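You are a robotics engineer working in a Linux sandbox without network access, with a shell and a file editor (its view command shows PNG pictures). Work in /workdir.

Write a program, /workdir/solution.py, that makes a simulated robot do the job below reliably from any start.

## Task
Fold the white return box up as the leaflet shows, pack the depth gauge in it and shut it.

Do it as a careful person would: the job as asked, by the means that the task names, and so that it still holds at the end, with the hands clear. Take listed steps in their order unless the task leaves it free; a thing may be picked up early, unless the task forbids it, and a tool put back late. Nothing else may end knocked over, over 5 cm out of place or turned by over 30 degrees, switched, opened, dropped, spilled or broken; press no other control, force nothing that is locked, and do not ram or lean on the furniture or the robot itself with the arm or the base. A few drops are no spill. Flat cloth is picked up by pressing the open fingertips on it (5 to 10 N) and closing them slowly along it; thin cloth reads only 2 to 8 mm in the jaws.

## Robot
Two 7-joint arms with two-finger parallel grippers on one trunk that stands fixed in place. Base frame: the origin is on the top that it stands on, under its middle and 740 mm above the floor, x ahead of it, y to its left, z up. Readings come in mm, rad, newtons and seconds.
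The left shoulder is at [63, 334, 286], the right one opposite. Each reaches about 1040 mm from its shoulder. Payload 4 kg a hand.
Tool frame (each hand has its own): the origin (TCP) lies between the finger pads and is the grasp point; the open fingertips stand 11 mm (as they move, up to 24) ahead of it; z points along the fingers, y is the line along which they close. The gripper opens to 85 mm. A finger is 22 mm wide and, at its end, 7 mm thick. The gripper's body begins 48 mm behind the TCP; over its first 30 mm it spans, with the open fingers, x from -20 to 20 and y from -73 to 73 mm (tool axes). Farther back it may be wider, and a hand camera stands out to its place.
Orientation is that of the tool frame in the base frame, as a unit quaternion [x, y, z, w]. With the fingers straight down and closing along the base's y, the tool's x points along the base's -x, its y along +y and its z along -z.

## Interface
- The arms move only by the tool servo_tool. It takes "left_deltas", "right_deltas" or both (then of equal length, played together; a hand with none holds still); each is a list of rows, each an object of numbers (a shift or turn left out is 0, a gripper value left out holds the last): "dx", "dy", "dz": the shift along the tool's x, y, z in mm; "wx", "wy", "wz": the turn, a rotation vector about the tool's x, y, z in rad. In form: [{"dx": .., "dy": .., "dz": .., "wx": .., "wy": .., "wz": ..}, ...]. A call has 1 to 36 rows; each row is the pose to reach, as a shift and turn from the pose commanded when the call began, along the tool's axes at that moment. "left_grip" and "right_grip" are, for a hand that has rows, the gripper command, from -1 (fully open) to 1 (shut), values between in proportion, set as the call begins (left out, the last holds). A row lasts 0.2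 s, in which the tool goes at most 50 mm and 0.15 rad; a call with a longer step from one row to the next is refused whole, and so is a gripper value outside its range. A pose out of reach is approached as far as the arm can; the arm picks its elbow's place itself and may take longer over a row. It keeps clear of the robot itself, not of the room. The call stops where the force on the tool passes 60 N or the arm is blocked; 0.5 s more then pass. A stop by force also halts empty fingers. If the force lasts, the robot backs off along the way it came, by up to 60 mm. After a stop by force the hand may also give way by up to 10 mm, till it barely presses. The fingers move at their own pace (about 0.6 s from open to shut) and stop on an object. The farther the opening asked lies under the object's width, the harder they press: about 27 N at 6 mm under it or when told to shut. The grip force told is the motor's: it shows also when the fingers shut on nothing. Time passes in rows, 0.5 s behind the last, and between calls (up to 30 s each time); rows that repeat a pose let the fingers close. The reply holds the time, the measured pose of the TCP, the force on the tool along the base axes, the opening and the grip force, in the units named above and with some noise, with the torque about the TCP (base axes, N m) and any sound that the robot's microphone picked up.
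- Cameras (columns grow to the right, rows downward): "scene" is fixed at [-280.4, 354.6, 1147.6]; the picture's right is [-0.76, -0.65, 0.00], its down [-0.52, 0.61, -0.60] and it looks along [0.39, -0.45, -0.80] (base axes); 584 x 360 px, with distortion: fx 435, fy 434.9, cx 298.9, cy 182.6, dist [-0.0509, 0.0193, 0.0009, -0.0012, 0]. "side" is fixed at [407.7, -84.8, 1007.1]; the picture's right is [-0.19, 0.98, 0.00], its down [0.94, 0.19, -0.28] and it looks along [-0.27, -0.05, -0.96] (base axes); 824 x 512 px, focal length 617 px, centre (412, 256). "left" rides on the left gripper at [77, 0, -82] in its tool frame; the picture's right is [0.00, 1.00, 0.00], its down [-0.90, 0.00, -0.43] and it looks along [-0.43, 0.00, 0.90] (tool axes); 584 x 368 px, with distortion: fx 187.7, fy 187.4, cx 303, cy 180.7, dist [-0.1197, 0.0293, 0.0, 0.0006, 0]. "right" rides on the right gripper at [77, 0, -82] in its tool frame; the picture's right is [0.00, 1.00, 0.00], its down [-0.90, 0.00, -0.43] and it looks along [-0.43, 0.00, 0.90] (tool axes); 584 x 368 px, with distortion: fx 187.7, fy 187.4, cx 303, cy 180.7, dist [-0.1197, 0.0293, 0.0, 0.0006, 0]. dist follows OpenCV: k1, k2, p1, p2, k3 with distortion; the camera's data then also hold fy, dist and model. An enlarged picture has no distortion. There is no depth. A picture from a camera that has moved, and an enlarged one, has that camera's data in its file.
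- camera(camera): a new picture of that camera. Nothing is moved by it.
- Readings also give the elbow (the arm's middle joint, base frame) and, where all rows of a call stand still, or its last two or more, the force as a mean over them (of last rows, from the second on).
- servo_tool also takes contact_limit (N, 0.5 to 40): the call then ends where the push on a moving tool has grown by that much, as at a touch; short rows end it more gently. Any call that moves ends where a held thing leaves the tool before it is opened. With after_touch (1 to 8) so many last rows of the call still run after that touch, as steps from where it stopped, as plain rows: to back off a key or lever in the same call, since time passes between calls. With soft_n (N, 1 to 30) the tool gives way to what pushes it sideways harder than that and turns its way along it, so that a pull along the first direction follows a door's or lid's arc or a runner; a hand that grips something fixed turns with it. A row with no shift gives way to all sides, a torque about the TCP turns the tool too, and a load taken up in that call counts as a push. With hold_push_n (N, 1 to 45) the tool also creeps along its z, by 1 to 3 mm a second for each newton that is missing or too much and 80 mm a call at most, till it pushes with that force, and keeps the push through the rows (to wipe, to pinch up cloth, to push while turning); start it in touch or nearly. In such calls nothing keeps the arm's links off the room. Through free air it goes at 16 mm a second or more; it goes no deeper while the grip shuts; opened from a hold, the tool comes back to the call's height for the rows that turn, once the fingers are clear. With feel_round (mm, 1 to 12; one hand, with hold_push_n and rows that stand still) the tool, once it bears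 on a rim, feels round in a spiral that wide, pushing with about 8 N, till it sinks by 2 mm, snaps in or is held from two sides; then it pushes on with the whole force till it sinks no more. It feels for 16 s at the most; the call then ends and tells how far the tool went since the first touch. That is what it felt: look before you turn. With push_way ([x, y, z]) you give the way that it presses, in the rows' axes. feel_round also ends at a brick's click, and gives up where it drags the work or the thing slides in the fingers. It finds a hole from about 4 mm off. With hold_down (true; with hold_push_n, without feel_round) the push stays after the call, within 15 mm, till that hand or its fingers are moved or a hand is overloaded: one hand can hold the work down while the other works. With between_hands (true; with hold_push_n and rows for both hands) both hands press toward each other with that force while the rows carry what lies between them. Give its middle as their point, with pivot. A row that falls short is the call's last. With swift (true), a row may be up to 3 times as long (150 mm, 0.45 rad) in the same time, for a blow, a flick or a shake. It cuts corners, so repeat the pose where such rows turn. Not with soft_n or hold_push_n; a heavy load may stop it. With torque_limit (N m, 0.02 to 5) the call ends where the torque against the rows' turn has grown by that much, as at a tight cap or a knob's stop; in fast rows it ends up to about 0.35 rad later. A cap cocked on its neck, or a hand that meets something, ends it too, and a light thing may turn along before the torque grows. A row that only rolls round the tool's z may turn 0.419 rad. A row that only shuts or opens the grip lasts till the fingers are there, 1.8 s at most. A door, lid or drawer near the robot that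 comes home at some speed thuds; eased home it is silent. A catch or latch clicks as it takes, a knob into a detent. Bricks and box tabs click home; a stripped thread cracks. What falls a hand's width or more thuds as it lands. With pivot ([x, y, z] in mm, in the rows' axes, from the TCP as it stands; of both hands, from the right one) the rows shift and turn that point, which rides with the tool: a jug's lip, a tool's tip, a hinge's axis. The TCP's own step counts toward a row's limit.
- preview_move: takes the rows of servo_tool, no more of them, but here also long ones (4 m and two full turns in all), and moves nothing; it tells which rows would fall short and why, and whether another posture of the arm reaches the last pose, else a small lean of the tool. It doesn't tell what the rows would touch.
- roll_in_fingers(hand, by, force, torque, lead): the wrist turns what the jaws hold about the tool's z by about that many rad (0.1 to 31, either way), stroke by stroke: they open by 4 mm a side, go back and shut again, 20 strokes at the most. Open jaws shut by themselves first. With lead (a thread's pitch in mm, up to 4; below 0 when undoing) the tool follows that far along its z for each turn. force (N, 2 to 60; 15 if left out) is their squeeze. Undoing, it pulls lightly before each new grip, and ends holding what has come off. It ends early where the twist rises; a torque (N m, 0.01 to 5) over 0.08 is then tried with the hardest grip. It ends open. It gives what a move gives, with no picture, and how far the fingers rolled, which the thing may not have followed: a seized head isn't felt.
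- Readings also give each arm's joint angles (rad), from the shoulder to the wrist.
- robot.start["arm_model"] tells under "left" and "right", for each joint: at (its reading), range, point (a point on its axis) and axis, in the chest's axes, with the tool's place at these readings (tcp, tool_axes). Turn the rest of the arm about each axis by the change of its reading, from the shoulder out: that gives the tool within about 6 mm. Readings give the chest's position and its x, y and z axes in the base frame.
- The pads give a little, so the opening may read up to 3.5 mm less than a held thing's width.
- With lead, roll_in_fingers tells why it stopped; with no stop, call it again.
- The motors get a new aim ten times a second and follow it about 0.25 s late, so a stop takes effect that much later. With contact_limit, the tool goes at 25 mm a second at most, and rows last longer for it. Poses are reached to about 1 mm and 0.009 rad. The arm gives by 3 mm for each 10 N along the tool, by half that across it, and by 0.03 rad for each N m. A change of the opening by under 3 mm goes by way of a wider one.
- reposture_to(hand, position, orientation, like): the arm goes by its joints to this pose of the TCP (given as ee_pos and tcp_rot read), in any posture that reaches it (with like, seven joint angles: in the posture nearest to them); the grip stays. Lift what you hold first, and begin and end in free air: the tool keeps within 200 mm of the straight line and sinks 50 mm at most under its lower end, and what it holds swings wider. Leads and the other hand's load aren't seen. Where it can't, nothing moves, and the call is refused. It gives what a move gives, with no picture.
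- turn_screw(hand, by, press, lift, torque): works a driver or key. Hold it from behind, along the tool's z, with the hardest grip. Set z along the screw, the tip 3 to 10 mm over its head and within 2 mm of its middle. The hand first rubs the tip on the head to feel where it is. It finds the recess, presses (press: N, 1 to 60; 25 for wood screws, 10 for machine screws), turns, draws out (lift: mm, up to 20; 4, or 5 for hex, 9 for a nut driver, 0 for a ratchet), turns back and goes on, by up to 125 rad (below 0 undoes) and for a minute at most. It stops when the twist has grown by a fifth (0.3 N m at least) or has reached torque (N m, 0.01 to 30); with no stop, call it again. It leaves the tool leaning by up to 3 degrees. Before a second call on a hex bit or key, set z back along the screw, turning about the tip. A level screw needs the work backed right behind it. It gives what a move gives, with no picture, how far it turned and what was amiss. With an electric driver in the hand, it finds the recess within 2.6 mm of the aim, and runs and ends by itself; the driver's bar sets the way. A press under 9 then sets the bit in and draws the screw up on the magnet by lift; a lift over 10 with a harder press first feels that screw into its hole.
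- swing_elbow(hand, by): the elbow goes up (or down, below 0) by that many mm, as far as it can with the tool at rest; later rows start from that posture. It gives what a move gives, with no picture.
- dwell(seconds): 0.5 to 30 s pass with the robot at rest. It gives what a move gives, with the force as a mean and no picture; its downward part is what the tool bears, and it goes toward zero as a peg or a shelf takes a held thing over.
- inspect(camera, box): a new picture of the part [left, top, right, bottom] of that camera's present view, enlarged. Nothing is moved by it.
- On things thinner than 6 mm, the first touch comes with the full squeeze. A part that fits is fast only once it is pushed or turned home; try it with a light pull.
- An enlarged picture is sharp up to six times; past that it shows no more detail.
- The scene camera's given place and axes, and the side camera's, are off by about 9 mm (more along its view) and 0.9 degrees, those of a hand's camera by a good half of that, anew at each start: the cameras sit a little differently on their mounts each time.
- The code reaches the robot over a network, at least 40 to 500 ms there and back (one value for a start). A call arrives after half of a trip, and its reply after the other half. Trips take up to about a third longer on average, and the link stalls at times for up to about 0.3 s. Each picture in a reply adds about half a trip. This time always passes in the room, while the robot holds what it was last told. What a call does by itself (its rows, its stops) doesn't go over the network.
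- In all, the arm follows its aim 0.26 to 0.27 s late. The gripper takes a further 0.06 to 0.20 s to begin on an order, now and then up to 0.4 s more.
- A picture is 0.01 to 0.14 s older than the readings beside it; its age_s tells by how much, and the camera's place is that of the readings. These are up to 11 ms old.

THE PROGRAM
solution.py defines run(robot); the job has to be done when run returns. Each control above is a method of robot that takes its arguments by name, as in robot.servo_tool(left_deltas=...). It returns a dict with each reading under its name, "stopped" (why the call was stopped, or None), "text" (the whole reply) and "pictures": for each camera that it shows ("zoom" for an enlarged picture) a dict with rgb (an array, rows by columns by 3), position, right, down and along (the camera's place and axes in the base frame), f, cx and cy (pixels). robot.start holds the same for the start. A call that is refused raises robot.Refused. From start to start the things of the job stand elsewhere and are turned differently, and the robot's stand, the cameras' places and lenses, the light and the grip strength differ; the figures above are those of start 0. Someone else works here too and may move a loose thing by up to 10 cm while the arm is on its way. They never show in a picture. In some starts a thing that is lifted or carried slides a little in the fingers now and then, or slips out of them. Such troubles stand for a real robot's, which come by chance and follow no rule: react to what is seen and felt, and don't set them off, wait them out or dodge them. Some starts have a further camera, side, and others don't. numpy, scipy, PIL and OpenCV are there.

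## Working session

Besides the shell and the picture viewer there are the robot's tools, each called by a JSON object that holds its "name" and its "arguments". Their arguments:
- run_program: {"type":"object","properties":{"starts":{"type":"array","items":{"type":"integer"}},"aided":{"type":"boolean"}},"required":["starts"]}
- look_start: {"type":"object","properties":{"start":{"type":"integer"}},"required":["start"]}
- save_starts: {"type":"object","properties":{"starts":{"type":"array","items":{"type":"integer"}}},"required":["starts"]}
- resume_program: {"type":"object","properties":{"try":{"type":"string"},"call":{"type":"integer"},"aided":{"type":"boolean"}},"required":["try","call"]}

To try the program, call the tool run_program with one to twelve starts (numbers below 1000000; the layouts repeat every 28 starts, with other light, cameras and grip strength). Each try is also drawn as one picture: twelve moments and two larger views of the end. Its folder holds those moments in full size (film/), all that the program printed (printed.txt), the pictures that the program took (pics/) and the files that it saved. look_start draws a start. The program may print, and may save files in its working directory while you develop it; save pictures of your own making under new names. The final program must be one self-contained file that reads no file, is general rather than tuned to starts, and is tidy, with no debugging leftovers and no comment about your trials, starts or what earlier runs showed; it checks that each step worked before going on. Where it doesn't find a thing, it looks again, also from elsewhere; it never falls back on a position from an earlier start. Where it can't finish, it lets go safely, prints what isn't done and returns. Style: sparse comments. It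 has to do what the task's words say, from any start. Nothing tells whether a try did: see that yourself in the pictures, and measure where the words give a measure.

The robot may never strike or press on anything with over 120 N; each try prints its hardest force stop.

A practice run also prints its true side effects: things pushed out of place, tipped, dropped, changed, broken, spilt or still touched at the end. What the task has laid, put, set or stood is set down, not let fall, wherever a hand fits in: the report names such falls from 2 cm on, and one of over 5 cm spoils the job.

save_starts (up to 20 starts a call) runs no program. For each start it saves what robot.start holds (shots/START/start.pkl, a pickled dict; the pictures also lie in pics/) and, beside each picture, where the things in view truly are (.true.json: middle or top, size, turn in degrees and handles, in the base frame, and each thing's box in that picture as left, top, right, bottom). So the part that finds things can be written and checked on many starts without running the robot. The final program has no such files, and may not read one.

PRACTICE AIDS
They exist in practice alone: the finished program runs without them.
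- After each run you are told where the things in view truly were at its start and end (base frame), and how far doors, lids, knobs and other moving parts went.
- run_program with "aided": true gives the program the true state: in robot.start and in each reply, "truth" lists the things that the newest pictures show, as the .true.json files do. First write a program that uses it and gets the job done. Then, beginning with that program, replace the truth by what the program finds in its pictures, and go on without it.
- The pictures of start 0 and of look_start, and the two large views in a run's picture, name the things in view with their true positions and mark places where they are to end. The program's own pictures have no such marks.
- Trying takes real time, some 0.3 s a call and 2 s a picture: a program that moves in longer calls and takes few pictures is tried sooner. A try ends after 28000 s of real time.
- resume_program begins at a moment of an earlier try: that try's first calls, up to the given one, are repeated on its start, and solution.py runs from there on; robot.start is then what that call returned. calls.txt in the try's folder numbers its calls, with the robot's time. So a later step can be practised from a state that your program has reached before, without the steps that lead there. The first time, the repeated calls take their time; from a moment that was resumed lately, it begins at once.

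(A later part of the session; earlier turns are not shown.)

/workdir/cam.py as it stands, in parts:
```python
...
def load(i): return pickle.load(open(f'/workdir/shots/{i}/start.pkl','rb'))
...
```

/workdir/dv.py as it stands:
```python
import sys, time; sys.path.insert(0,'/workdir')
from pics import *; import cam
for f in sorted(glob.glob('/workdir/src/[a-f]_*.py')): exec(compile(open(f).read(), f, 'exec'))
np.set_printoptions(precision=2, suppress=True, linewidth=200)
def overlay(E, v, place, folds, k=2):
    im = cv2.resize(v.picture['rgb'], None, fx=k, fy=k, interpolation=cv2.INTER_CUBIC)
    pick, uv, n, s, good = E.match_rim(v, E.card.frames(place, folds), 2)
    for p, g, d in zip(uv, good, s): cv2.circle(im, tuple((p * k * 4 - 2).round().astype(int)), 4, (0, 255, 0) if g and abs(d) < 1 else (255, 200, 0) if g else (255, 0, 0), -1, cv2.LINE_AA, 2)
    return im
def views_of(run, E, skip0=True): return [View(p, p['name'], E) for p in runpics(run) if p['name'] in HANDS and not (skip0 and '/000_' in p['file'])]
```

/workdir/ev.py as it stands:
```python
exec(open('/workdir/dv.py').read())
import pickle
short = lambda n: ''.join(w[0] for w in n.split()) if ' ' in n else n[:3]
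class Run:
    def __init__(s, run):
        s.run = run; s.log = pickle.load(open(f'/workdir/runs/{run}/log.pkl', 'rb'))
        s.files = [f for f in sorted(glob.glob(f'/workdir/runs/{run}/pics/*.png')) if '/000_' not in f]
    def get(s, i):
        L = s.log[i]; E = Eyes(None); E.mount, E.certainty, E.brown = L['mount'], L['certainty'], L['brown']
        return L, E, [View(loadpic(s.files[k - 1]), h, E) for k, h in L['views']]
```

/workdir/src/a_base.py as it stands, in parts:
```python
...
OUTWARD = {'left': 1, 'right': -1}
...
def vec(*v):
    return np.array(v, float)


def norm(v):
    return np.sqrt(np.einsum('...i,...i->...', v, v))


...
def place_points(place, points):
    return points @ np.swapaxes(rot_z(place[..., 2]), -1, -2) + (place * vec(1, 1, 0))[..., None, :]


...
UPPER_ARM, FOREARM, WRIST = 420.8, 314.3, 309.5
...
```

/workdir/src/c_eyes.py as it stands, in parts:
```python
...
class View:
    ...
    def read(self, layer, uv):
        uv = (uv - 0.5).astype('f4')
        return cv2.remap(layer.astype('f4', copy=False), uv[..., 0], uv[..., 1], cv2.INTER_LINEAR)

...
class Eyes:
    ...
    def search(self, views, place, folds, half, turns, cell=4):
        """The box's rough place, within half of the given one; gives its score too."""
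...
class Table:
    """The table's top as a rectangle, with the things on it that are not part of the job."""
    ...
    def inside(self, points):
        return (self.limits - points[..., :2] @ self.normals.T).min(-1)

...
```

```bash
cd /workdir && python3 mb.py 074_start4 52 54 | tail -14; echo; python3 mb.py 074_start25 84 86 | tail -14; echo; python3 mb.py 074_start17 62 64 | head -16; grep '^wings' runs/074_start17/probe.txt | cut -c1-170 | tail -22
```

```text
437 both l 106,2,93 o0 F 0,-0,-0 | r -64,20,102 o78 F -0,-0,-0  
439 both l 99,2,94 o0 F 0,-0,-0 | r -61,20,103 o72 F -0,0,0  
441 both l 92,2,94 o0 F 0,-0,-0 | r -58,19,102 o65 F 0,-0,-0  
443 both l 83,1,93 o0 F -0,0,0 | r -54,19,102 o58 F -0,-0,0  
445 both l 83,-9,81 o0 F -0,-0,0 | r -54,9,90 o58 F 0,-0,-0  
447 both l 83,-15,66 o0 F 0,-0,-0 | r -53,2,77 o58 F -0,-0,-0  
449 both l 97,-16,66 o0 F -0,-0,-0 | r -67,0,77 o58 F -0,0,0  
451 act l 124,-16,76 o0 F 0,0,1 | r -67,0,77 o58 F -0,-0,-1  
453 act l 124,-16,76 o0 F -0,0,0 | r -59,2,77 o58 F -0,0,0  
455 act l 124,-16,76 o0 F -0,-0,-0 | r -59,18,100 o58 F 1,-1,0  
457 rise l 123,-16,192 o0 F 0,0,0 | r -59,17,216 o58 F -0,0,1  
0,0 0 {'inn': 93, 'top': 86, 'fro': 89, 'bac': 43, 'lw': 58, 'lid': 14, 'rw': 55, 'fla': 70}
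0,0 0 {'inn': 93, 'top': 86, 'fro': 89, 'bac': 43, 'lw': 58, 'lid': 14, 'rw': 55, 'fla': 70}
-86,-212 146 {'inn': 93, 'top': 86, 'fro': 89, 'bac': 45, 'lw': 58, 'lid': 14, 'rw': 53, 'fla': 69}

661 both l 62,19,102 o79 F -0,-0,0 | r -107,1,94 o0 F 0,-0,-0  
663 both l 59,20,101 o72 F 0,0,0 | r -100,1,94 o0 F 0,-0,0  
665 both l 56,20,101 o66 F 0,-0,-0 | r -93,1,93 o0 F 0,-0,-0  
667 both l 52,19,102 o59 F 0,0,0 | r -84,2,93 o0 F -0,0,-0  
669 both l 51,8,89 o59 F -0,0,0 | r -85,-9,81 o0 F 0,0,0  
671 both l 50,0,75 o59 F -0,-0,-0 | r -86,-15,66 o0 F -0,0,-1  
673 both l 65,0,75 o59 F 0,0,-0 | r -99,-15,66 o0 F 0,0,0  
675 act l 65,0,75 o59 F -1,-0,0 | r -125,-16,76 o0 F -0,-0,-0  
677 act l 57,2,76 o59 F -0,-0,-0 | r -125,-16,75 o0 F 0,0,0  
679 act l 55,19,98 o59 F -0,1,-0 | r -125,-16,75 o0 F -0,-1,-0  
681 rise l 58,19,217 o59 F 0,-0,0 | r -128,-15,194 o0 F -1,0,0  
0,0 0 {'inn': 93, 'top': 86, 'fro': 89, 'bac': 44, 'lw': 63, 'rw': 55, 'lid': 14, 'fla': 70}
0,0 0 {'inn': 92, 'top': 86, 'fro': 91, 'bac': 44, 'lw': 63, 'rw': 55, 'lid': 14, 'fla': 70}
-406,-205 -73 {'inn': 92, 'top': 87, 'fro': 89, 'bac': 38, 'lw': 51, 'rw': 55, 'lid': 11, 'fla': 69}

486 lower l 63,173,203 o85 F -0,0,-0 | r -57,-55,87 o0 F -1,-0,-0  
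487 lower l 63,173,203 o85 F 0,0,0 | r -57,-56,58 o0 F -0,0,-0  
488 press l 63,173,203 o85 F -0,-0,-0 | r -56,-58,46 o0 F -3,3,15  
489 press l 63,173,203 o85 F 0,0,0 | r -55,-57,46 o0 F 0,0,13  
492 lower l 61,176,130 o85 F 0,-1,-1 | r -55,-57,46 o0 F -0,1,12  
493 lower l 62,176,99 o85 F -0,-0,-0 | r -55,-57,46 o0 F -0,1,13  
494 act l 61,75,131 o85 F -0,0,0 | r -55,-57,46 o0 F 0,1,12  
496 act l 61,34,109 o85 F 1,1,1 | r -55,-57,46 o0 F 0,1,13  
498 act l 66,22,102 o85 F -1,1,1 | r -55,-57,46 o0 F 0,1,13  
500 act l 66,22,102 o85 F 1,-0,1 | r -56,-57,53 o0 F 0,0,0  
502 act l 66,22,102 o85 F 0,1,0 | r -118,4,93 o0 F 1,-0,-0  
504 both l 37,22,102 o85 F 3,1,1 | r -85,4,92 o0 F -3,-2,1  
506 both l 36,11,89 o85 F 1,1,1 | r -85,-7,79 o0 F -1,0,-0  
508 both l 35,2,76 o85 F -0,-0,-0 | r -85,-14,65 o0 F -0,0,0  thud, thud
510 both l 48,2,76 o85 F -0,0,0 | r -98,-13,65 o0 F -0,-0,-0  
512 act l 48,2,76 o85 F 1,-0,-1 | r -126,-14,74 o0 F -0,-1,0  
wings 16 p146 l -1,183,257 o0 F 0,0,0 r -1,-58,16 o10 F -0,1,4 | 1,1 0 bac 46 lid 14 fla 70 lw 58 rw 58 ls 88 rs 88
wings 16 p151 l -1,-58,16 o10 F 1,-1,2 r -240,-234,221 o36 F -0,0,0 | 1,0 0 bac 45 lid 14 fla 70 lw 58 rw 58 ls 88 rs 88
wings 16 p158 l 61,75,131 o85 F -0,0,0 r -55,-57,46 o0 F 0,1,12 | 0,-1 0 bac 76 lid 19 fla 70 lw 58 rw 58 ls 89 rs 89
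wings 16 p159 l 61,34,109 o85 F 1,1,1 r -55,-57,46 o0 F 0,1,13 | 0,-1 0 bac 91 lid 30 fla 70 lw 58 rw 58 ls 89 rs 89
wings 16 p160 l 66,22,102 o85 F -1,1,1 r -55,-57,46 o0 F 0,1,13 | 0,-1 0 bac 91 lid 29 fla 70 lw 58 rw 58 ls 89 rs 89
wings 16 p161 l 66,25,102 o85 F 1,-0,1 r -55,-56,53 o0 F 0,0,0 | 0,-3 -1 bac 91 lid 28 fla 70 lw 58 rw 58 ls 89 rs 89
wings 16 p162 l 66,25,102 o85 F 0,1,0 r -118,4,93 o0 F 1,-0,-0 | 0,-3 -1 bac 91 lid 28 fla 70 lw 58 rw 58 ls 89 rs 89
wings 16 p163 l 38,64,102 o85 F 3,1,1 r -75,13,92 o0 F -3,-2,1 | -16,-31 -16 bac 80 lid 23 fla 70 lw 99 rw 59 ls 89 rs 89
wings 16 p164 l 28,63,89 o85 F 1,1,1 r -76,-0,79 o0 F -1,0,-0 | -14,-38 -23 bac 85 lid 24 fla 70 lw 86 rw 58 ls 89 rs 89
wings 16 p165 l 256,205,76 o85 F -0,-0,-0 r 152,268,65 o0 F -0,0,0 | -32,-319 39 bac 85 lid 24 fla 70 lw 86 rw 58 ls 89 rs 89
wings 16 p166 l 265,196,76 o85 F -0,0,0 r 142,276,65 o0 F -0,-0,-0 | -32,-319 39 bac 85 lid 24 fla 70 lw 86 rw 58 ls 89 rs 89
wings 16 p167 l 265,196,76 o85 F 1,-0,-1 r 121,294,74 o0 F -0,-1,0 | -32,-319 39 bac 85 lid 24 fla 70 lw 86 rw 58 ls 89 rs 89
wings 16 p168 l 263,201,77 o85 F -0,-0,0 r 121,294,74 o0 F 0,0,-0 | -32,-319 39 bac 85 lid 24 fla 70 lw 86 rw 58 ls 89 rs 89
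wings 16 p169 l 273,213,99 o85 F -0,0,-0 r 121,294,74 o0 F -0,-1,-0 | -32,-319 39 bac 85 lid 24 fla 70 lw 86 rw 58 ls 89 rs 89
```

```bash
cd /workdir && for s in 11 20 5 19; do echo == $s; grep '^wings' runs/074_start$s/probe.txt | cut -c1-160 | sed 's/ ls.*//; s/fla [0-9]* //; s/wings //' | head -32; done
```

```text
== 11
14 p155 l -196,-264,228 o66 F 0,0,0 r -81,0,14 o3 F 0,0,0 | -3,0 0 bac 45 lid 14 lw 55 rw 56
14 p162 l -53,-55,47 o0 F 0,-0,9 r 59,73,129 o85 F 1,1,-0 | 1,0 -0 bac 76 lid 20 lw 55 rw 55
14 p163 l -53,-55,47 o0 F -1,-1,9 r 60,32,110 o85 F -0,1,0 | 1,0 -0 bac 91 lid 30 lw 55 rw 55
14 p164 l -53,-55,47 o0 F -1,-1,10 r 64,21,102 o85 F -1,1,0 | 1,0 -0 bac 91 lid 30 lw 55 rw 55
14 p165 l -55,-57,52 o0 F -1,-0,0 r 64,21,102 o85 F -1,1,0 | 1,0 -0 bac 91 lid 30 lw 55 rw 55
14 p166 l -120,3,94 o0 F 0,1,-0 r 64,21,102 o85 F -1,1,1 | 1,0 -0 bac 91 lid 30 lw 55 rw 55
14 p167 l -79,11,94 o0 F -3,-1,1 r 43,47,102 o85 F 4,1,-0 | -12,-20 -9 bac 85 lid 25 lw 110 rw 67
14 p168 l -77,-2,80 o0 F -3,-1,-0 r 42,35,90 o85 F 1,1,3 | -11,-18 -10 bac 89 lid 33 lw 112 rw 69
14 p169 l -76,-12,65 o0 F -3,0,-1 r 41,27,76 o85 F 3,0,4 | -10,-17 -11 bac 91 lid 44 lw 113 rw 72
14 p170 l -97,-9,66 o0 F -0,0,-0 r 46,31,76 o85 F -0,1,1 | -2,-22 -10 bac 91 lid 41 lw 72 rw 59
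14 p171 l -124,-14,76 o0 F 1,-1,-0 r 46,31,76 o85 F 1,-0,2 | -2,-22 -10 bac 91 lid 41 lw 65 rw 59
14 p172 l -122,-6,76 o0 F -0,0,-0 r 41,41,79 o86 F -1,3,7 | -5,-28 -10 bac 91 lid 47 lw 62 rw 56
14 p173 l -123,39,76 o0 F 1,0,0 r 42,92,98 o85 F 1,-0,-0 | -9,-68 -7 bac 69 lid 27 lw 61 rw 56
15 p178 l -234,-222,221 o0 F -0,0,-0 r -82,-12,15 o3 F -0,0,0 | -1,12 -0 bac 49 lid 22 lw 61 rw 56
15 p185 l -56,-56,47 o0 F 0,0,10 r 60,72,132 o85 F 0,-0,-0 | 0,0 0 bac 71 lid 28 lw 61 rw 56
15 p186 l -56,-56,47 o0 F -1,-0,9 r 61,31,109 o85 F -0,0,-0 | 0,0 0 bac 88 lid 35 lw 61 rw 56
15 p187 l -56,-56,47 o0 F -0,0,9 r 66,20,102 o85 F 0,1,0 | 0,0 0 bac 88 lid 34 lw 61 rw 56
15 p188 l -57,-59,52 o0 F 0,0,0 r 66,20,102 o85 F 0,0,1 | 0,0 0 bac 88 lid 34 lw 61 rw 56
15 p189 l -120,4,93 o0 F 0,-0,-0 r 66,21,102 o85 F 0,0,1 | 1,-1 0 bac 88 lid 34 lw 61 rw 56
15 p190 l -83,7,92 o0 F -6,-3,1 r 46,20,103 o86 F 6,3,-0 | -6,-0 2 bac 86 lid 37 lw 120 rw 76
15 p191 l -79,-5,78 o0 F -3,-1,-1 r 46,12,91 o86 F 3,1,2 | -8,-3 0 bac 89 lid 43 lw 115 rw 80
15 p192 l -79,-12,66 o0 F -2,0,-0 r 44,7,83 o86 F 2,5,16 | -8,-2 0 bac 90 lid 47 lw 111 rw 80
16 p201 l -412,-297,222 o0 F 0,0,0 r -81,0,22 o3 F -3,-1,30 | -5,3 -0 bac 35 lid 17 lw 69 rw 63
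16 p208 l -54,-57,47 o0 F -1,-1,9 r 61,73,131 o85 F 0,0,0 | -0,0 -1 bac 70 lid 29 lw 69 rw 63
16 p209 l -54,-57,47 o0 F -1,-1,9 r 61,32,109 o85 F -0,0,0 | -0,0 -1 bac 87 lid 36 lw 69 rw 63
16 p210 l -54,-57,47 o0 F -1,-2,9 r 66,21,102 o85 F -0,-0,-0 | -0,0 -1 bac 87 lid 35 lw 69 rw 63
16 p211 l -54,-60,50 o0 F 0,0,0 r 66,21,102 o85 F 1,0,0 | -0,0 -1 bac 87 lid 35 lw 69 rw 63
16 p212 l -118,1,91 o0 F 0,0,1 r 66,21,102 o85 F -0,1,-0 | -0,0 -1 bac 87 lid 35 lw 69 rw 63
16 p213 l -84,6,92 o0 F -2,-0,-0 r 39,24,102 o85 F 3,1,0 | -1,-4 0 bac 85 lid 36 lw 103 rw 94
16 p214 l -85,-5,78 o0 F -3,-1,-1 r 37,13,89 o85 F 2,1,3 | -1,-4 -1 bac 87 lid 46 lw 101 rw 96
16 p215 l -85,-13,65 o0 F -3,-1,0 r 37,3,76 o85 F 2,1,2 | -0,-2 0 bac 90 lid 54 lw 101 rw 96
16 p216 l -102,-12,65 o0 F 0,-0,-0 r 44,6,76 o85 F -1,1,1 | 4,-4 -1 bac 91 lid 52 lw 86 rw 85
== 20
16 p148 l -62,71,131 o85 F 0,0,-1 r 53,-59,46 o0 F -0,-1,12 | 1,-0 -1 bac 78 lid 19 lw 56 rw 63
16 p149 l -61,31,108 o85 F -0,1,1 r 53,-59,46 o0 F -1,-1,12 | 1,-0 -1 bac 91 lid 31 lw 56 rw 63
16 p150 l -67,21,102 o85 F 1,1,1 r 54,-58,46 o0 F 1,-1,12 | 0,-1 -1 bac 91 lid 30 lw 56 rw 63
16 p151 l -66,22,102 o85 F -1,0,0 r 53,-60,53 o0 F -0,1,-1 | 0,-1 0 bac 91 lid 30 lw 56 rw 63
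16 p152 l -67,22,102 o85 F 0,1,2 r 118,4,92 o0 F 0,1,0 | 1,-2 0 bac 91 lid 29 lw 56 rw 63
16 p153 l -65,29,100 o78 F -0,0,1 r 105,8,93 o0 F 0,0,-0 | 2,-7 1 bac 91 lid 26 lw 56 rw 63
16 p154 l -61,31,100 o73 F -1,0,1 r 99,10,93 o0 F 1,1,0 | 2,-9 1 bac 90 lid 25 lw 60 rw 69
16 p155 l -59,33,101 o66 F -2,-0,0 r 91,14,93 o0 F 1,0,1 | 3,-12 1 bac 90 lid 24 lw 72 rw 83
16 p156 l -54,34,101 o58 F -3,-0,0 r 86,13,93 o0 F 3,0,1 | 1,-12 2 bac 89 lid 25 lw 92 rw 97
16 p157 l -53,23,89 o59 F -3,-0,2 r 85,2,80 o0 F 3,0,0 | 1,-12 2 bac 91 lid 35 lw 93 rw 101
16 p158 l -53,14,75 o59 F -2,-1,3 r 85,-6,65 o0 F 3,-0,0 | 1,-11 2 bac 90 lid 48 lw 92 rw 101
16 p159 l -59,19,75 o58 F -1,1,2 r 99,-6,65 o0 F 0,-0,0 | -1,-14 3 bac 91 lid 46 lw 82 rw 82
17 p164 l -1,-59,14 o9 F -0,-0,1 r 300,-7,220 o0 F 0,0,0 | 0,2 0 bac 49 lid 24 lw 56 rw 63
17 p171 l -63,73,129 o85 F 1,-1,1 r 53,-57,47 o0 F 1,-1,13 | 1,-1 -1 bac 69 lid 30 lw 56 rw 63
17 p172 l -62,33,109 o85 F 0,0,0 r 53,-57,47 o0 F 1,-1,14 | 1,-1 -1 bac 85 lid 37 lw 56 rw 63
17 p173 l -68,21,102 o85 F -1,1,1 r 53,-57,47 o0 F 2,-0,14 | 1,-1 -1 bac 86 lid 36 lw 56 rw 63
17 p174 l -67,21,102 o85 F -0,1,1 r 55,-56,54 o0 F 0,0,0 | 1,-2 -1 bac 86 lid 36 lw 56 rw 63
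17 p175 l -67,21,102 o85 F -1,1,1 r 117,6,93 o0 F -0,0,-0 | 1,-2 -1 bac 86 lid 36 lw 56 rw 63
17 p176 l -64,25,101 o78 F -1,0,-0 r 105,6,94 o0 F 0,-0,0 | 2,-4 0 bac 85 lid 36 lw 56 rw 63
17 p177 l -61,28,101 o73 F -1,-0,1 r 97,7,94 o0 F 0,0,-0 | 3,-8 1 bac 83 lid 36 lw 61 rw 72
17 p178 l -58,31,101 o66 F -2,0,-1 r 90,7,93 o0 F 2,-0,1 | 3,-9 2 bac 82 lid 37 lw 73 rw 88
17 p179 l -53,31,101 o60 F -3,0,1 r 85,8,94 o0 F 4,0,-0 | 1,-9 2 bac 82 lid 38 lw 93 rw 102
17 p180 l -53,19,89 o59 F -2,0,2 r 85,-4,80 o0 F 2,0,0 | -0,-8 2 bac 84 lid 47 lw 93 rw 100
17 p181 l -53,9,77 o59 F -3,0,2 r 85,-14,66 o0 F 3,-1,0 | 0,-6 2 bac 88 lid 53 lw 92 rw 99
17 p182 l -57,8,76 o59 F 0,1,1 r 91,-14,66 o0 F 0,1,1 | 1,-5 2 bac 90 lid 51 lw 84 rw 84
18 p193 l -63,72,131 o85 F -0,0,-0 r 53,-56,46 o0 F -1,0,14 | 1,-0 -1 bac 68 lid 32 lw 56 rw 63
18 p194 l -63,31,109 o85 F -1,-0,0 r 53,-56,46 o0 F -1,-1,15 | 1,-0 -1 bac 83 lid 40 lw 56 rw 63
18 p195 l -68,19,102 o85 F 0,0,1 r 54,-56,46 o0 F -1,1,16 | 1,-0 -1 bac 84 lid 40 lw 56 rw 63
18 p196 l -66,21,103 o85 F 1,-0,0 r 53,-57,54 o0 F 0,-0,-1 | 1,-1 0 bac 84 lid 39 lw 56 rw 63
18 p197 l -67,21,103 o85 F 1,1,0 r 117,3,94 o0 F 0,-0,-0 | 1,-1 0 bac 84 lid 39 lw 56 rw 63
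18 p198 l -65,24,102 o78 F 0,1,0 r 105,6,93 o0 F -0,-0,0 | 2,-4 0 bac 83 lid 40 lw 56 rw 63
18 p199 l -62,27,103 o72 F -1,0,-0 r 98,9,93 o0 F 1,0,0 | 3,-7 0 bac 82 lid 39 lw 60 rw 69
== 5
15 p124 l -87,-258,229 o66 F 0,-0,0 r 1,-58,16 o10 F 1,1,5 | -0,0 -0 bac 45 lid 14 lw 60 rw 59
15 p131 l -55,-58,47 o0 F 1,-0,13 r 63,72,131 o86 F -0,1,0 | -1,0 1 bac 77 lid 20 lw 60 rw 59
15 p132 l -55,-58,47 o0 F 1,-1,13 r 63,32,109 o86 F 1,1,0 | -1,0 1 bac 91 lid 30 lw 60 rw 59
15 p133 l -55,-58,47 o0 F 1,-0,12 r 69,19,101 o86 F 0,0,1 | -1,0 1 bac 91 lid 31 lw 60 rw 59
15 p134 l -53,-59,53 o0 F -1,1,0 r 68,20,101 o86 F -1,1,1 | -1,0 -0 bac 91 lid 30 lw 60 rw 59
15 p135 l -118,3,93 o0 F -1,-0,-0 r 68,21,101 o86 F -1,1,0 | -1,-1 -0 bac 91 lid 30 lw 60 rw 59
15 p136 l -88,23,93 o0 F -3,0,1 r 39,40,102 o86 F 3,0,1 | 1,-20 1 bac 86 lid 23 lw 92 rw 94
15 p137 l -87,13,79 o0 F -3,-1,1 r 37,27,90 o86 F 2,-0,3 | 1,-20 1 bac 89 lid 33 lw 93 rw 97
15 p138 l -88,4,65 o0 F -2,0,-0 r 36,19,77 o86 F 3,0,2 | 1,-19 1 bac 91 lid 43 lw 93 rw 98
15 p139 l -102,11,65 o0 F -0,-0,-0 r 48,21,77 o86 F 0,1,1 | 3,-22 2 bac 91 lid 41 lw 60 rw 73
15 p140 l -128,12,74 o0 F 0,-1,0 r 48,21,77 o86 F 1,1,1 | 3,-22 2 bac 91 lid 41 lw 60 rw 73
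15 p141 l -125,23,74 o0 F -0,0,0 r 46,33,78 o86 F -1,1,4 | 0,-33 2 bac 91 lid 47 lw 58 rw 59
15 p142 l -125,60,74 o0 F 1,0,0 r 48,85,100 o85 F 0,0,0 | 2,-68 3 bac 68 lid 27 lw 58 rw 59
16 p149 l -56,-58,47 o0 F 0,-2,13 r 65,73,130 o85 F 1,0,-0 | -1,1 1 bac 70 lid 28 lw 58 rw 59
16 p150 l -56,-58,47 o0 F 0,-1,13 r 64,31,109 o85 F 0,0,0 | -1,1 1 bac 88 lid 35 lw 58 rw 59
16 p151 l -56,-58,46 o0 F 0,-1,14 r 68,20,102 o85 F -1,1,0 | -1,1 1 bac 88 lid 34 lw 58 rw 59
16 p152 l -54,-57,54 o0 F -0,-0,-0 r 68,20,102 o85 F 1,1,-0 | -1,1 1 bac 88 lid 34 lw 58 rw 59
16 p153 l -117,6,96 o0 F -0,0,-1 r 68,20,102 o85 F -1,0,1 | -1,1 1 bac 88 lid 34 lw 58 rw 59
16 p154 l -88,10,95 o0 F -3,-0,0 r 40,26,102 o85 F 3,1,1 | 0,-4 1 bac 85 lid 35 lw 91 rw 93
16 p155 l -88,-0,81 o0 F -2,-1,-0 r 37,14,89 o85 F 2,-0,2 | 1,-5 1 bac 86 lid 45 lw 90 rw 97
16 p156 l -88,-9,67 o0 F -2,-0,1 r 36,4,76 o85 F 2,-0,1 | 2,-4 1 bac 90 lid 53 lw 91 rw 99
16 p157 l -103,-6,66 o0 F -0,-0,0 r 47,7,76 o85 F -0,1,1 | 4,-6 1 bac 91 lid 51 lw 84 rw 84
16 p158 l -130,-5,76 o0 F 0,1,-0 r 47,7,76 o85 F -0,1,1 | 4,-6 1 bac 91 lid 50 lw 84 rw 84
16 p159 l -128,-3,76 o0 F -0,-0,0 r 44,11,78 o85 F -0,0,3 | 2,-8 1 bac 91 lid 60 lw 86 rw 86
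16 p160 l -127,-2,76 o0 F 0,0,0 r 45,28,98 o85 F -0,0,-0 | 2,-9 1 bac 90 lid 52 lw 85 rw 85
== 19
16 p136 l -61,74,130 o85 F 1,1,-1 r 56,-56,47 o0 F -1,-1,14 | 1,-1 0 bac 77 lid 20 lw 58 rw 59
16 p137 l -62,33,109 o85 F 1,1,1 r 56,-56,47 o0 F -1,-1,13 | 1,-1 0 bac 91 lid 30 lw 58 rw 59
16 p138 l -66,22,102 o85 F 0,2,1 r 57,-56,47 o0 F -0,-0,14 | -0,-1 0 bac 91 lid 29 lw 58 rw 59
16 p139 l -66,22,102 o85 F 0,0,1 r 56,-56,52 o0 F 0,-0,-1 | -0,-1 0 bac 91 lid 29 lw 58 rw 59
16 p140 l -66,22,102 o85 F -1,1,1 r 117,4,95 o0 F -1,0,-0 | -0,-1 0 bac 91 lid 29 lw 58 rw 59
16 p141 l -42,45,101 o86 F -4,2,2 r 80,15,94 o0 F 3,-2,-0 | 8,-20 5 bac 86 lid 24 lw 79 rw 110
16 p142 l -41,32,90 o85 F -3,-0,2 r 80,5,80 o0 F 3,-1,1 | 7,-19 5 bac 87 lid 35 lw 81 rw 111
16 p143 l -40,22,77 o86 F -3,-0,4 r 79,-6,66 o0 F 3,-2,-1 | 7,-17 6 bac 90 lid 46 lw 84 rw 112
16 p144 l -47,25,76 o85 F 0,1,2 r 98,-4,66 o0 F 0,0,-0 | 0,-18 5 bac 91 lid 43 lw 65 rw 74
16 p145 l -47,25,76 o85 F -0,-0,1 r 125,-6,76 o0 F -0,-0,0 | 0,-18 5 bac 91 lid 43 lw 65 rw 65
16 p146 l -44,36,79 o86 F 2,2,7 r 121,3,76 o0 F -0,0,0 | 4,-28 5 bac 91 lid 48 lw 56 rw 63
16 p147 l -47,81,99 o85 F 1,1,1 r 120,40,76 o0 F -0,0,-0 | 7,-60 3 bac 71 lid 29 lw 56 rw 63
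17 p154 l -61,73,129 o85 F -1,0,0 r 55,-57,47 o0 F -0,-2,12 | 1,-1 1 bac 71 lid 29 lw 56 rw 63
17 p155 l -62,31,107 o85 F 0,0,0 r 55,-57,47 o0 F -0,-1,12 | 1,-1 1 bac 88 lid 35 lw 56 rw 63
17 p156 l -68,20,101 o85 F 0,1,0 r 55,-57,47 o0 F 0,-1,12 | 1,-1 1 bac 88 lid 34 lw 56 rw 63
17 p157 l -67,20,101 o85 F 0,1,-1 r 54,-59,54 o0 F 0,0,-0 | -0,-1 1 bac 88 lid 34 lw 56 rw 63
17 p158 l -67,20,102 o85 F -0,1,-0 r 119,3,93 o0 F 0,-0,0 | -0,-1 1 bac 88 lid 34 lw 56 rw 63
17 p159 l -44,29,100 o86 F -4,1,1 r 81,9,93 o0 F 3,-1,-1 | 5,-9 2 bac 84 lid 35 lw 81 rw 113
17 p160 l -42,17,89 o86 F -3,-1,1 r 82,-3,81 o0 F 3,0,0 | 4,-8 3 bac 87 lid 44 lw 83 rw 109
17 p161 l -40,8,76 o86 F -3,0,2 r 83,-13,66 o0 F 3,-1,-0 | 1,-7 4 bac 91 lid 52 lw 86 rw 106
17 p162 l -45,11,75 o86 F 0,0,2 r 102,-11,66 o0 F -0,-0,0 | -6,-10 4 bac 91 lid 51 lw 85 rw 85
17 p163 l -45,11,75 o86 F -0,-0,2 r 130,-13,76 o0 F 0,-1,-1 | -6,-10 4 bac 91 lid 51 lw 85 rw 85
17 p164 l -41,14,76 o86 F -0,0,3 r 127,-11,76 o0 F 0,0,0 | -4,-11 4 bac 91 lid 61 lw 86 rw 86
17 p165 l -40,31,97 o85 F 0,0,-0 r 127,-10,76 o0 F -1,1,-0 | -4,-12 4 bac 89 lid 51 lw 84 rw 84
```

```bash
cd /workdir && cat > e15.py <<'EOF'
"""python3 e15.py RUN LOOK_A LOOK_B HAND: joint angles along moves"""
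exec(open('/workdir/ev.py').read())
run, a, b, h = sys.argv[1], int(sys.argv[2]), int(sys.argv[3]), sys.argv[4]; r = Run(run); M = pickle.load(open(f'runs/{run}/moves.pkl', 'rb'))
I = lambda v: ','.join('%.0f' % x for x in v); last = None
S = vec(63, 334 * OUTWARD[h], 286)
for i, m in enumerate(M):
    if 'left_ee_pos' in m and r.log[a]['time'] < m['time'] <= r.log[b]['time']:
        R = Rotation.from_quat(m[h + '_tcp_rot']).as_matrix(); p = vec(*m[h + '_ee_pos']); q = vec(*m[h + '_joint angles'])
        if last is not None and abs(q - last).max() < .02: continue
        last = q
        print(i + 1, m['by'][-1], I(p), 'z', np.round(R[:, 2], 2).tolist(), 'span %.0f' % norm(p - R[:, 2] * WRIST - S), 'q', ' '.join('%.2f' % x for x in q), 'elb', I(m[h + '_elbow']), (m['stopped'] or '')[11:60])
EOF
python3 e15.py 074_start20 52 54 left | head -40; python3 - <<'EOF'
import pickle
s=pickle.load(open('/workdir/shots/20/start.pkl','rb')); print(s['arm_model']['left']['range'])
EOF
```

```text
448 lower 479,219,215 z [-0.0, -0.0, -1.0] span 494 q 0.41 0.39 0.22 1.69 -0.10 1.07 -0.72 elb 207,268,677 
454 lower 479,223,140 z [-0.01, -0.0, -1.0] span 462 q 0.39 0.49 0.21 1.81 -0.13 0.86 -0.69 elb 245,260,657 
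455 lower 480,222,111 z [-0.0, -0.0, -1.0] span 453 q 0.38 0.54 0.20 1.84 -0.14 0.78 -0.68 elb 264,254,645 
456 act 394,166,141 z [0.01, 0.01, -1.0] span 405 q 0.62 0.37 0.21 2.01 -0.10 0.76 -0.93 elb 188,243,676 
458 act 361,144,119 z [0.01, 0.0, -1.0] span 380 q 0.70 0.39 0.19 2.10 -0.10 0.66 -1.01 elb 184,231,676 
460 act 347,144,112 z [0.13, -0.11, -0.99] span 317 q 0.71 0.31 0.20 2.30 -0.24 0.38 -1.15 elb 162,249,688 
468 both 349,140,115 z [0.16, -0.12, -0.98] span 312 q 0.74 0.29 0.22 2.31 -0.25 0.35 -1.20 elb 157,255,690 
470 both 349,138,118 z [0.18, -0.13, -0.97] span 308 q 0.77 0.28 0.23 2.33 -0.26 0.32 -1.25 elb 148,250,690 
472 both 350,136,119 z [0.21, -0.14, -0.97] span 302 q 0.81 0.27 0.26 2.35 -0.26 0.28 -1.30 elb 145,250,691 
474 both 340,129,107 z [0.26, -0.19, -0.95] span 269 q 0.66 0.29 0.06 2.45 -0.34 0.07 -1.19 elb 159,259,689 
476 both 334,126,93 z [0.29, -0.25, -0.92] span 242 q 0.41 0.36 -0.23 2.53 -0.30 -0.13 -1.16 elb 196,276,681 
478 both 330,134,93 z [0.29, -0.25, -0.92] span 235 q -0.31 0.97 -1.50 2.53 -1.44 -1.03 -0.05 elb 382,446,529 
480 rise 331,133,219 z [0.29, -0.25, -0.92] span 309 q -0.60 0.79 -1.95 2.30 -2.01 -1.12 0.42 elb 296,511,589 
[[-3.05433, 3.05433], [-2.19911, 2.19911], [-3.05433, 3.05433], [0.03491, 2.53073], [-3.05433, 3.05433], [-2.04204, 2.04204], [-3.05433, 3.05433]]
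```

```bash
cd /workdir && ls runs/074_start4 runs/074_start4/film | head -40; cat src/c_eyes.py
```

```text
runs/074_start4:
calls.txt
film
film.png
log.pkl
moves.pkl
pics
printed.txt
probe.txt
solution.py
state_00.pkl
state_01.pkl
state_02.pkl
state_03.pkl
state_04.pkl
state_05.pkl
state_06.pkl
state_07.pkl
state_08.pkl
state_09.pkl
state_10.pkl
state_11.pkl
state_12.pkl
state_13.pkl

runs/074_start4/film:
00_0s.png
01_107s.png
02_189s.png
03_466s.png
04_613s.png
05_713s.png
06_886s.png
07_1161s.png
08_1173s.png
09_1189s.png
10_1198s.png
11_1321s.png


# ---------------------------------------------------------------- seeing

class View:
    """One picture of a hand's camera, in colour measures that shadows hardly change."""

    def __init__(self, picture, hand, eyes):
        self.picture, self.hand, self.eyes = picture, hand, eyes
        self.axes = vec(picture['right'], picture['down'], picture['along'])
        rgb = picture['rgb'].astype('f4')
        soft = cv2.GaussianBlur(rgb, (0, 0), 0.8)
        logs = np.log(soft + 3)
        hue = logs[..., 0] - logs[..., 2]
        if hand not in eyes.brown:
            lit = hue[soft.max(2) > 45]
            eyes.brown[hand] = np.median(lit[lit > np.percentile(lit, 96) - 0.12])
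        brown = eyes.brown[hand]
        self.hue = hue - brown
        self.light = soft.mean(2)
        self.green = logs[..., 1] - (logs[..., 0] + logs[..., 2]) / 2
        self.pale = (rgb[..., 1] + rgb[..., 2]) / 2 - rgb[..., 0] * (np.exp(-brown) + np.exp(0.06 - brown / 2)) / 2
        self.wood = np.clip((self.hue + 0.3) / 0.1, 0, 1) * (abs(self.green - 0.06) < 0.16)
        self.bare = self.wood * (self.hue > -0.12) * (self.light > 45)
        self.white = np.clip((-0.28 - self.hue) / 0.1, 0, 1) * np.clip((self.light - 40) / 25, 0, 1)

    def eye(self):
        return vec(*self.picture['position']) + self.eyes.mount[self.hand][:3] @ self.axes

    def project(self, points, mount=None):
        c, m = self.picture, self.eyes.mount[self.hand] if mount is None else mount
        q = ((points - vec(*c['position'])) @ self.axes.T - m[:3]) @ rot(np.radians(m[3:]))
        z = np.maximum(q[..., 2], 1e-3)
        x, y = q[..., 0] / z, q[..., 1] / z
        r2 = np.minimum(x * x + y * y, 6)
        k1, k2, p1, p2, k3 = c.get('dist', [0] * 5)
        k = 1 + k1 * r2 + k2 * r2 ** 2 + k3 * r2 ** 3
        uv = np.stack([c['f'] * (x * k + 2 * p1 * x * y + p2 * (r2 + 2 * x * x)) + c['cx'],
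                       c.get('fy', c['f']) * (y * k + 2 * p2 * x * y + p1 * (r2 + 2 * y * y)) + c['cy']], -1)
        return np.where((r2 < 6)[..., None], uv, -1e3)

    def read(self, layer, uv):
        uv = (uv - 0.5).astype('f4')
        return cv2.remap(layer.astype('f4', copy=False), uv[..., 0], uv[..., 1], cv2.INTER_LINEAR)

    def plan(self, layer, grid):
        return self.read(layer, self.project(grid))


def ground(centre, half, cell, z=0.0):
    x, y = (centre[k] + np.arange(-half[k], half[k] + 1e-6, cell) for k in (0, 1))
    return np.stack(np.broadcast_arrays(x[:, None], y[None, :], z), -1)


def blend(folds, usual, share):
    return {**folds, **{n: min(SQUARE, share * a + (1 - share) * folds.get(n, 0)) for n, a in usual.items()}}


def best_match(layers, patterns, grid, turns):
    """Slide and turn the patterns over the layers; gives (score, x, y, turn) of the best fit."""
    best, mid = (-np.inf,), (len(patterns[0]) - 1) // 2
    layers = [cv2.copyMakeBorder(a.astype('f4'), mid, mid, mid, mid, cv2.BORDER_CONSTANT) for a in layers]
    for turn in turns:
        M = cv2.getRotationMatrix2D((mid, mid), float(turn), 1)
        score = sum(cv2.matchTemplate(a, cv2.warpAffine(p.astype('f4'), M, p.shape), cv2.TM_CCORR)
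                    for a, p in zip(layers, patterns))
        at = np.unravel_index(score.argmax(), score.shape)
        best = max(best, (float(score[at]), *grid[at][:2], float(turn)))
    return best


def rim_pattern(mask, width):
    """Weights that sum to one just inside the mask, and to minus one just outside."""
    inside = mask & (ndimage.distance_transform_edt(mask) <= width)
    outside = ~mask & (ndimage.distance_transform_edt(~mask) <= width)
    return inside / max(inside.sum(), 1) - outside / max(outside.sum(), 1)


class Eyes:
    def __init__(self, arms):
        self.arms, self.card, self.brown = arms, Card(), {}
        self.mount = {h: np.zeros(6) for h in (*HANDS, 'scene')}
        self.certainty = np.diag(np.tile(vec(4, 4, 5, .5, .5, .5), 2) ** -2)

    def look(self, h):
        return View(self.arms.note(self.arms.robot.camera(camera=h))['pictures'][h], h, self)

    def search(self, views, place, folds, half, turns, cell=4):
        """The box's rough place, within half of the given one; gives its score too."""
        frames = self.card.frames(place, folds)
        patch, grid = ground(place, (280, 280), cell), ground(place, (half + 280, half + 280), cell)
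        layers = [v.plan(v.white - v.wood, grid) / 2 / len(views) for v in views]
        patterns = [rim_pattern(np.isfinite(self.card.cast(frames, v.eye(), patch)[0]), 14 / cell) for v in views]
        if not any(folds.values()):
            layers, patterns = [np.clip(sum(layers) * len(views), -.5, .5)], patterns[:1]
        score, x, y, turn = best_match(layers, patterns, grid, turns)
        return vec(x, y, wrap(place[2] + turn)), score

    def home_in(self, views, place, folds, half, turns):
        """Tall parts seem to shift farther than they do, so a long way is gone in steps."""
        for _ in range(4):
            way = self.search(views, place, folds, half, turns)[0] - place
            if norm(way[:2]) < 10:
                return place + way
            place, half, turns = place + way * (.7, .7, 1), 30 + 0.5 * norm(way[:2]), range(-12, 13, 3)
        return place

    def colours(self, views, place, folds):
        """How many pixels within the card's outline show the table, and how many show white."""
        points = self.card.rim_points(self.card.frames(place, folds), slice(None))[0]
        counts = vec(0, 1)
        for v in views:
            uv, mask = v.project(points), np.zeros(v.hue.shape, 'u1')
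            for i in range(len(self.card.names)):
                corners = uv[(self.card.owner == i) & (uv[:, 0] > -1e3)]
                if len(corners) > 4:
                    cv2.fillPoly(mask, [corners[::2].astype('i4')], 1)
            mask = cv2.erode(mask, np.ones((3, 3))) > 0
            counts += v.bare[mask].sum(), v.white[mask].sum()
        return counts

    def bare(self, views, place, folds):
        table, white = self.colours(views, place, folds)
        return table / (table + white)

    def support(self, views, place, folds, hinges=('floor',)):
        """How well the pictures bear out the panels that hang on these hinges."""
        frames = self.card.frames(place, folds)
        among = np.isin(self.card.owner, sum(map(self.card.hanging_on, hinges), []))
        edges = [self.match_rim(v, frames, 3, among)[3:] for v in views]
        return (sum(2 * np.sum(good * (1 - abs(shift) / 5)) - 0.15 * len(good) for shift, good in edges)
                + self.colours(views, place, folds) @ vec(-1, 0.3) / 40)

    def locate(self, views, place, folds, usual, finished, half, turns):
        """The best fit near the place. The hinges in usual were to be bent to those angles, and most likely are if that finished."""
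        likely = {name: a if finished else folds.get(name, 0) for name, a in usual.items()}

        def worth(p, f, hinges=('floor',)):
            misses = abs(vec(*(f[name] - a for name, a in likely.items())))
            return self.support(views, p, f, hinges) - np.sum(np.minimum(misses, 20) / 2 + misses / 16) * (1 if finished else .4)

        def measured(p):
            f = max((blend(folds, usual, t) for t in np.arange(0, 1.25, 0.1)), key=lambda f: worth(p, f, usual))
            for name, a in usual.items():
                angles = np.r_[f[name], a, min(0, a - 10, folds.get(name, 0)) - 5:min(SQUARE, a + 26):5]
                f = max(({**f, name: b} for b in angles), key=lambda f: worth(p, f, [name]))
            return f

        def fitted(p, f):
            fit = self.refine(views, p, f, {name: 5 for name in (*usual, 'front', 'back', 'lid') if abs(f.get(name, 0)) > 5})
            for name in f:
                if abs(fit.folds[name] - f[name]) > 5:
                    fit.folds = max(fit.folds, {**fit.folds, name: f[name]}, key=lambda g: worth(fit.place, g, [name]))
            return worth(fit.place, fit.folds), fit

        fits, best = [], lambda options: max(options, key=lambda option: option[0])[1]
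        for share in (0,) if not usual else (1, 0, .25, .55) if finished else (0, 1, .25, .55):
            guess = blend(folds, usual, share)
            found = self.home_in(views, place, guess, half, turns)
            new = [fitted(p, guess) for p in [place, found][:1 + (norm(wrap(found - place)) > 5)]]
            if usual:
                new.append(fitted(best(new).place, measured(best(new).place)))
            fits += new
            if best(fits).share > 0.5:
                break
        return best(fits)

    def match_rim(self, view, frames, span, among=True):
        """For the rim points in view: their indices, pixels, normals, and the shift to the edge seen there."""
        card, eye = self.card, view.eye()
        points, ways = card.rim_points(frames, slice(None))
        across = unit(np.cross(ways, points - eye))
        uv = view.project(points)
        normal = unit(view.project(points + ways * .5) - uv)[:, ::-1] * vec(1, -1)
        rate = np.sum((view.project(points + across * .1) - uv) * normal, 1) * 10
        size = vec(*view.pale.shape[::-1])
        pick = np.flatnonzero(((uv > 8) & (uv < size - 8)).all(1) & (abs(rate) > 0.1) & among)
        fan = lambda pixels: points[pick, None] + (across[pick] / rate[pick, None])[:, None] * pixels[:, None]
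        depth, white = card.cast(frames, eye, fan(vec(-.2, .2)))
        pick = pick[(white[:, 0] != white[:, 1]) & (depth.min(1) > 0.985)]
        if not len(pick):
            return pick, uv[pick], normal[pick], np.zeros(0), np.zeros(0, bool)
        fine = card.cast(frames, eye, fan(np.arange(-6.125, 6.2, .25)))[1]
        model = ndimage.gaussian_filter1d((fine[:, 1:] + fine[:, :-1]) / 2, 3.2, axis=1)[:, 8:-8:2]
        model -= model.mean(1, keepdims=True)
        power = np.maximum(np.sum(model ** 2, 1), 1e-6)[:, None]
        lines = uv[pick, None] + normal[pick, None] * np.arange(-4 - span, 4.1 + span, .5)[:, None]
        pale, hue = (np.lib.stride_tricks.sliding_window_view(view.read(a, lines), 17, 1) for a in (view.pale, view.hue))
        gain = np.einsum('nsk,nk->ns', pale, model) / power
        likeness = gain * np.sqrt(power / (17 * pale.var(2) + 17 * 2 ** 2))
        likeness[(np.einsum('nsk,nk->ns', hue, model) / power > -0.22) | (gain < 10)] = 0
        rows, k = np.arange(len(pick)), np.clip(likeness.argmax(1), 1, likeness.shape[1] - 2)
        a, b, c = (likeness[rows, k + d] for d in (-1, 0, 1))
        shift = (k + np.clip((a - c) / np.minimum(2 * (a - 2 * b + c), -1e-6), -.5, .5)) / 2 - span
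        return pick, uv[pick], normal[pick], shift, (b > 0.85) & (b >= a) & (b >= c) & (np.minimum(a, c) > 0)

    def refine(self, views, place, folds, loose=None, learn=False):
        """Fit the box's place, the loose hinges {name: spread} and the cameras' mounts to the edges seen."""
        loose, card, before = loose or {}, self.card, dict(self.mount)
        x0 = np.r_[self.mount['left'], self.mount['right'], place, [folds.get(n, 0) for n in loose]]
        prior = np.diag(np.r_[np.zeros(12), vec(30, 30, 10, *loose.values()) ** -2])
        prior[:12, :12] = self.certainty
        frames_of = lambda x: card.frames(x[12:15], {**folds, **dict(zip(loose, x[15:]))})
        mount_of = lambda x, v: x[:6] if v.hand == 'left' else x[6:12]
        x = x0.copy()
        for span in (8, 5, 3, 2, 2):
            self.mount = dict(before, left=x[:6], right=x[6:12])
            found = [self.match_rim(v, frames_of(x), span) for v in views]
            trials = [x] + list(x + 0.01 * np.eye(len(x)))
            frames = [frames_of(y) if k == 0 or k > 12 else None for k, y in enumerate(trials)]
            J, r = [], []
            for v, (pick, _, normal, shift, good) in zip(views, found):
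                along = np.array([np.sum(v.project(card.rim_points(f or frames[0], pick[good])[0], mount_of(y, v)) * normal[good], 1)
                                  for y, f in zip(trials, frames)])
                J.append((along[1:] - along[0]).T / 0.01)
                r.append(shift[good])
            J, r, dx = np.concatenate(J), np.concatenate(r), np.zeros(len(x))
            for width in span * vec(1, .6, .4, .25):
                w = 1 / (1 + ((r - J @ dx) / width) ** 2) ** 2
                information = J.T * w @ J + prior
                dx = np.linalg.solve(information, J.T * w @ r + prior @ (x0 - x))
            x = x + dx
            x[15:] = np.minimum(x[15:], SQUARE)
        close = np.sum(abs(r - J @ dx) < 1)
        fit = Fit(x[12:15], {**folds, **dict(zip(loose, x[15:]))}, close / max(1, sum(len(f[0]) for f in found)), close,
                  np.sqrt(np.diag(np.linalg.inv(information)))[12:])
        self.mount = before
        if learn and fit.share > 0.3:
            self.mount = dict(before, left=x[:6], right=x[6:12])
            self.certainty = np.linalg.inv(np.linalg.inv(information)[:12, :12])
        return fit


class Fit:
    def __init__(self, place, folds, share, count, spread):
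        self.place, self.folds, self.share, self.count, self.spread = place, folds, share, count, spread


def find_gauge(views, centre, half, cell, turns):
    """Match the gauge's top (dark frame, pale display, green button); gives its place and a score."""
    x, y, _ = np.moveaxis(ground((0, 0), (66, 66), cell), -1, 0)
    mean = lambda mask: mask / mask.sum()
    body, button = (abs(x) < 46) & (abs(y) < 26), (abs(x - 31) < 11) & (abs(y + 10) < 7)
    display = (abs(x + 10) < 26) & (abs(y) < 17)
    frame = body & ~display & (x < 18)
    patterns = [(mean(display) - mean(frame)) / 3, 2 * (mean(button) - mean(frame)), -rim_pattern(body, 10 / cell) / 3]
    grid = ground(centre, (half, half), cell, GAUGE[2])
    found = []
    for v in views:
        layers = np.log(np.clip(v.light, 25, None)), np.clip(v.green, 0.1, 0.4), v.wood
        seen = v.plan(np.ones_like(v.wood), grid) > 0.99
        found.append(best_match([seen * v.plan(a - a.mean(), grid) for a in layers], patterns, grid, turns))
    score, *place = max(found)
    return vec(*place), score


class Table:
    """The table's top as a rectangle, with the things on it that are not part of the job."""
    CELL, HALF, TALL = 10, 1100, 280

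    def __init__(self, views, covered, feet):
        grid = ground((0, 0), (self.HALF, self.HALF), self.CELL)
        xy = grid[..., :2]
        free = np.max([v.plan(v.wood, grid) for v in views], 0) > 0.5
        known = norm(xy[..., None, :] - feet).min(-1) < FOOT + 15
        known[self.cells(covered)] = True
        free |= ndimage.binary_dilation(known, iterations=2)
        parts, _ = ndimage.label(ndimage.binary_opening(free, iterations=3))
        top = xy[parts == np.bincount(parts[parts > 0]).argmax()]
        top = top + np.random.default_rng(0).uniform(-.5, .5, top.shape) * self.CELL
        bins = np.arange(-1.5 * self.HALF, 1.5 * self.HALF, self.CELL)
        counts = lambda turn: np.array([np.histogram(a, bins)[0] for a in (top @ rot_z(turn)[:2, :2]).T])
        turn = max(np.arange(0, 90, 0.5), key=lambda t: np.sum((counts(t)[:, 2:] - counts(t)[:, :-2]) ** 2.0))
        low, high = np.array([bins[np.flatnonzero(c > 0.2 * c.max())[[0, -1]] + (0, 1)] for c in counts(turn)]).T
        axes = rot_z(turn)[:2, :2].T
        self.normals, self.limits = np.r_[-axes, axes], np.r_[-low, high]
        inside = self.limits - xy @ self.normals.T
        things = ndimage.binary_opening((inside.min(-1) > 0) & ~free, np.ones((5, 5)))
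        distance, nearest = ndimage.distance_transform_edt(~things, return_indices=True)
        self.distance = (distance - 0.5) * self.CELL
        # A wall may stand close behind the side that the things are on.
        long_sides = np.tile(high - low == min(high - low), 2)
        crowd = np.sum(inside[things & (norm(xy - vec(200, 0)) < 700)] < 250, 0)
        rear = np.argmax(crowd * long_sides)
        self.overhang = np.where(np.arange(4) == rear, 50, np.where(long_sides, 600, 100))
        # The leaflet leans back from its front edge.
        parts, count = ndimage.label(things)
        fronts = np.r_[0, ndimage.maximum(inside[..., rear], parts, np.arange(count) + 1)]
        self.depth = fronts[parts[tuple(nearest)]] - inside[..., rear] + 15

    def cells(self, points):
        index = np.round((points[..., :2] + self.HALF) / self.CELL).astype(int).clip(0, 2 * self.HALF // self.CELL)
        return index[..., 0], index[..., 1]

    def inside(self, points):
        return (self.limits - points[..., :2] @ self.normals.T).min(-1)

    def clearance(self, points):
        cells, z = self.cells(points), points[..., 2]
        beside = np.maximum(self.distance[cells], np.maximum(z - self.TALL, 0.42 * z - 0.91 * self.depth[cells]))
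        return np.minimum(beside, (self.limits + self.overhang - points[..., :2] @ self.normals.T).min(-1))
```

View /workdir/runs/074_start4/film/07_1161s.png

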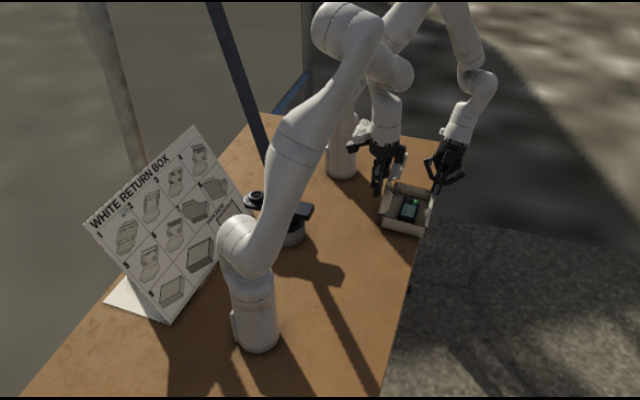

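```bash
cd /workdir && cat > e16.py <<'EOF'
exec(open('/workdir/ev.py').read())
for s in sys.argv[1:]:
    st = pickle.load(open(f'runs/{s}/state_13.pkl', 'rb')); T = Table.__new__(Table); T.__dict__.update(st['table'])
    r = Run(s)
    L = [l for l in r.log if l['truth'][0] is not None and l['time'] > st['time']]
    import re
    m = re.search(r'13 WINGS t\d+ (\S+)', open(f'runs/{s}/printed.txt').read()); p = vec(*map(float, m[1].split(',')))
    print(s, p, T.inside(place_points(p, vec((55, -62, 0), (-55, -62, 0), (0, 0, 0)))), T.limits, T.normals[2:].round(2).tolist())
EOF
python3 e16.py 074_start4 074_start25 074_start17 074_start2 074_start1; ls shots/4; python3 -c "
import json; d=json.load(open('/workdir/shots/4/pics/000_scene.true.json')); print([ (t['name'], t.get('centre') or t.get('top'), t.get('size')) for t in (d['things'] if isinstance(d,dict) else d)][:30])" | cut -c1-1500
```

```text
074_start4 [299. 179. 450.] [13.14 11.22 74.17] [800. 370. 600. 350.] [[0.02, 1.0], [-1.0, 0.02]]
074_start25 [260.  39.  90.] [-2. -2. 60.] [400. 810. 320. 600.] [[1.0, 0.0], [-0.0, 1.0]]
074_start17 [275.  23.  89.] [22.05 23.97 85.  ] [350. 770. 360. 650.] [[1.0, 0.0], [-0.0, 1.0]]
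074_start2 [359.  81. -59.] [125.06 231.79 163.42] [650. 360. 760. 350.] [[0.71, 0.71], [-0.71, 0.71]]
074_start1 [299.  17. 200.] [184.39  81.36 111.16] [800. 410. 660. 290.] [[0.01, 1.0], [-1.0, 0.01]]
pics
start.pkl
[('white return box', [253.0, -36.0, 2.0], [163.0, 123.0, 3.0]), ('depth gauge', [195.0, 183.0, 10.0], [92.0, 52.0, 19.0]), ('white return box inside', [251.0, -36.0, 3.0], [136.0, 86.0]), ('white return box left front ear', [353.0, -119.0, 2.0], None), ('white return box inner wall', [377.0, -11.0, 2.0], None), ('white return box wall top', [355.0, -15.0, 2.0], None), ('white return box front wall', [332.0, -20.0, 2.0], None), ('white return box left side', [273.0, -135.0, 2.0], None), ('white return box right front ear', [314.0, 79.0, 2.0], None), ('white return box left back ear', [194.0, -151.0, 2.0], None), ('white return box back wall', [173.0, -52.0, 2.0], None), ('white return box right side', [233.0, 63.0, 2.0], None), ('white return box left lid wing', [114.0, -157.0, 2.0], None), ('white return box right back ear', [154.0, 47.0, 2.0], None), ('white return box lid', [99.0, -67.0, 2.0], None)]
```

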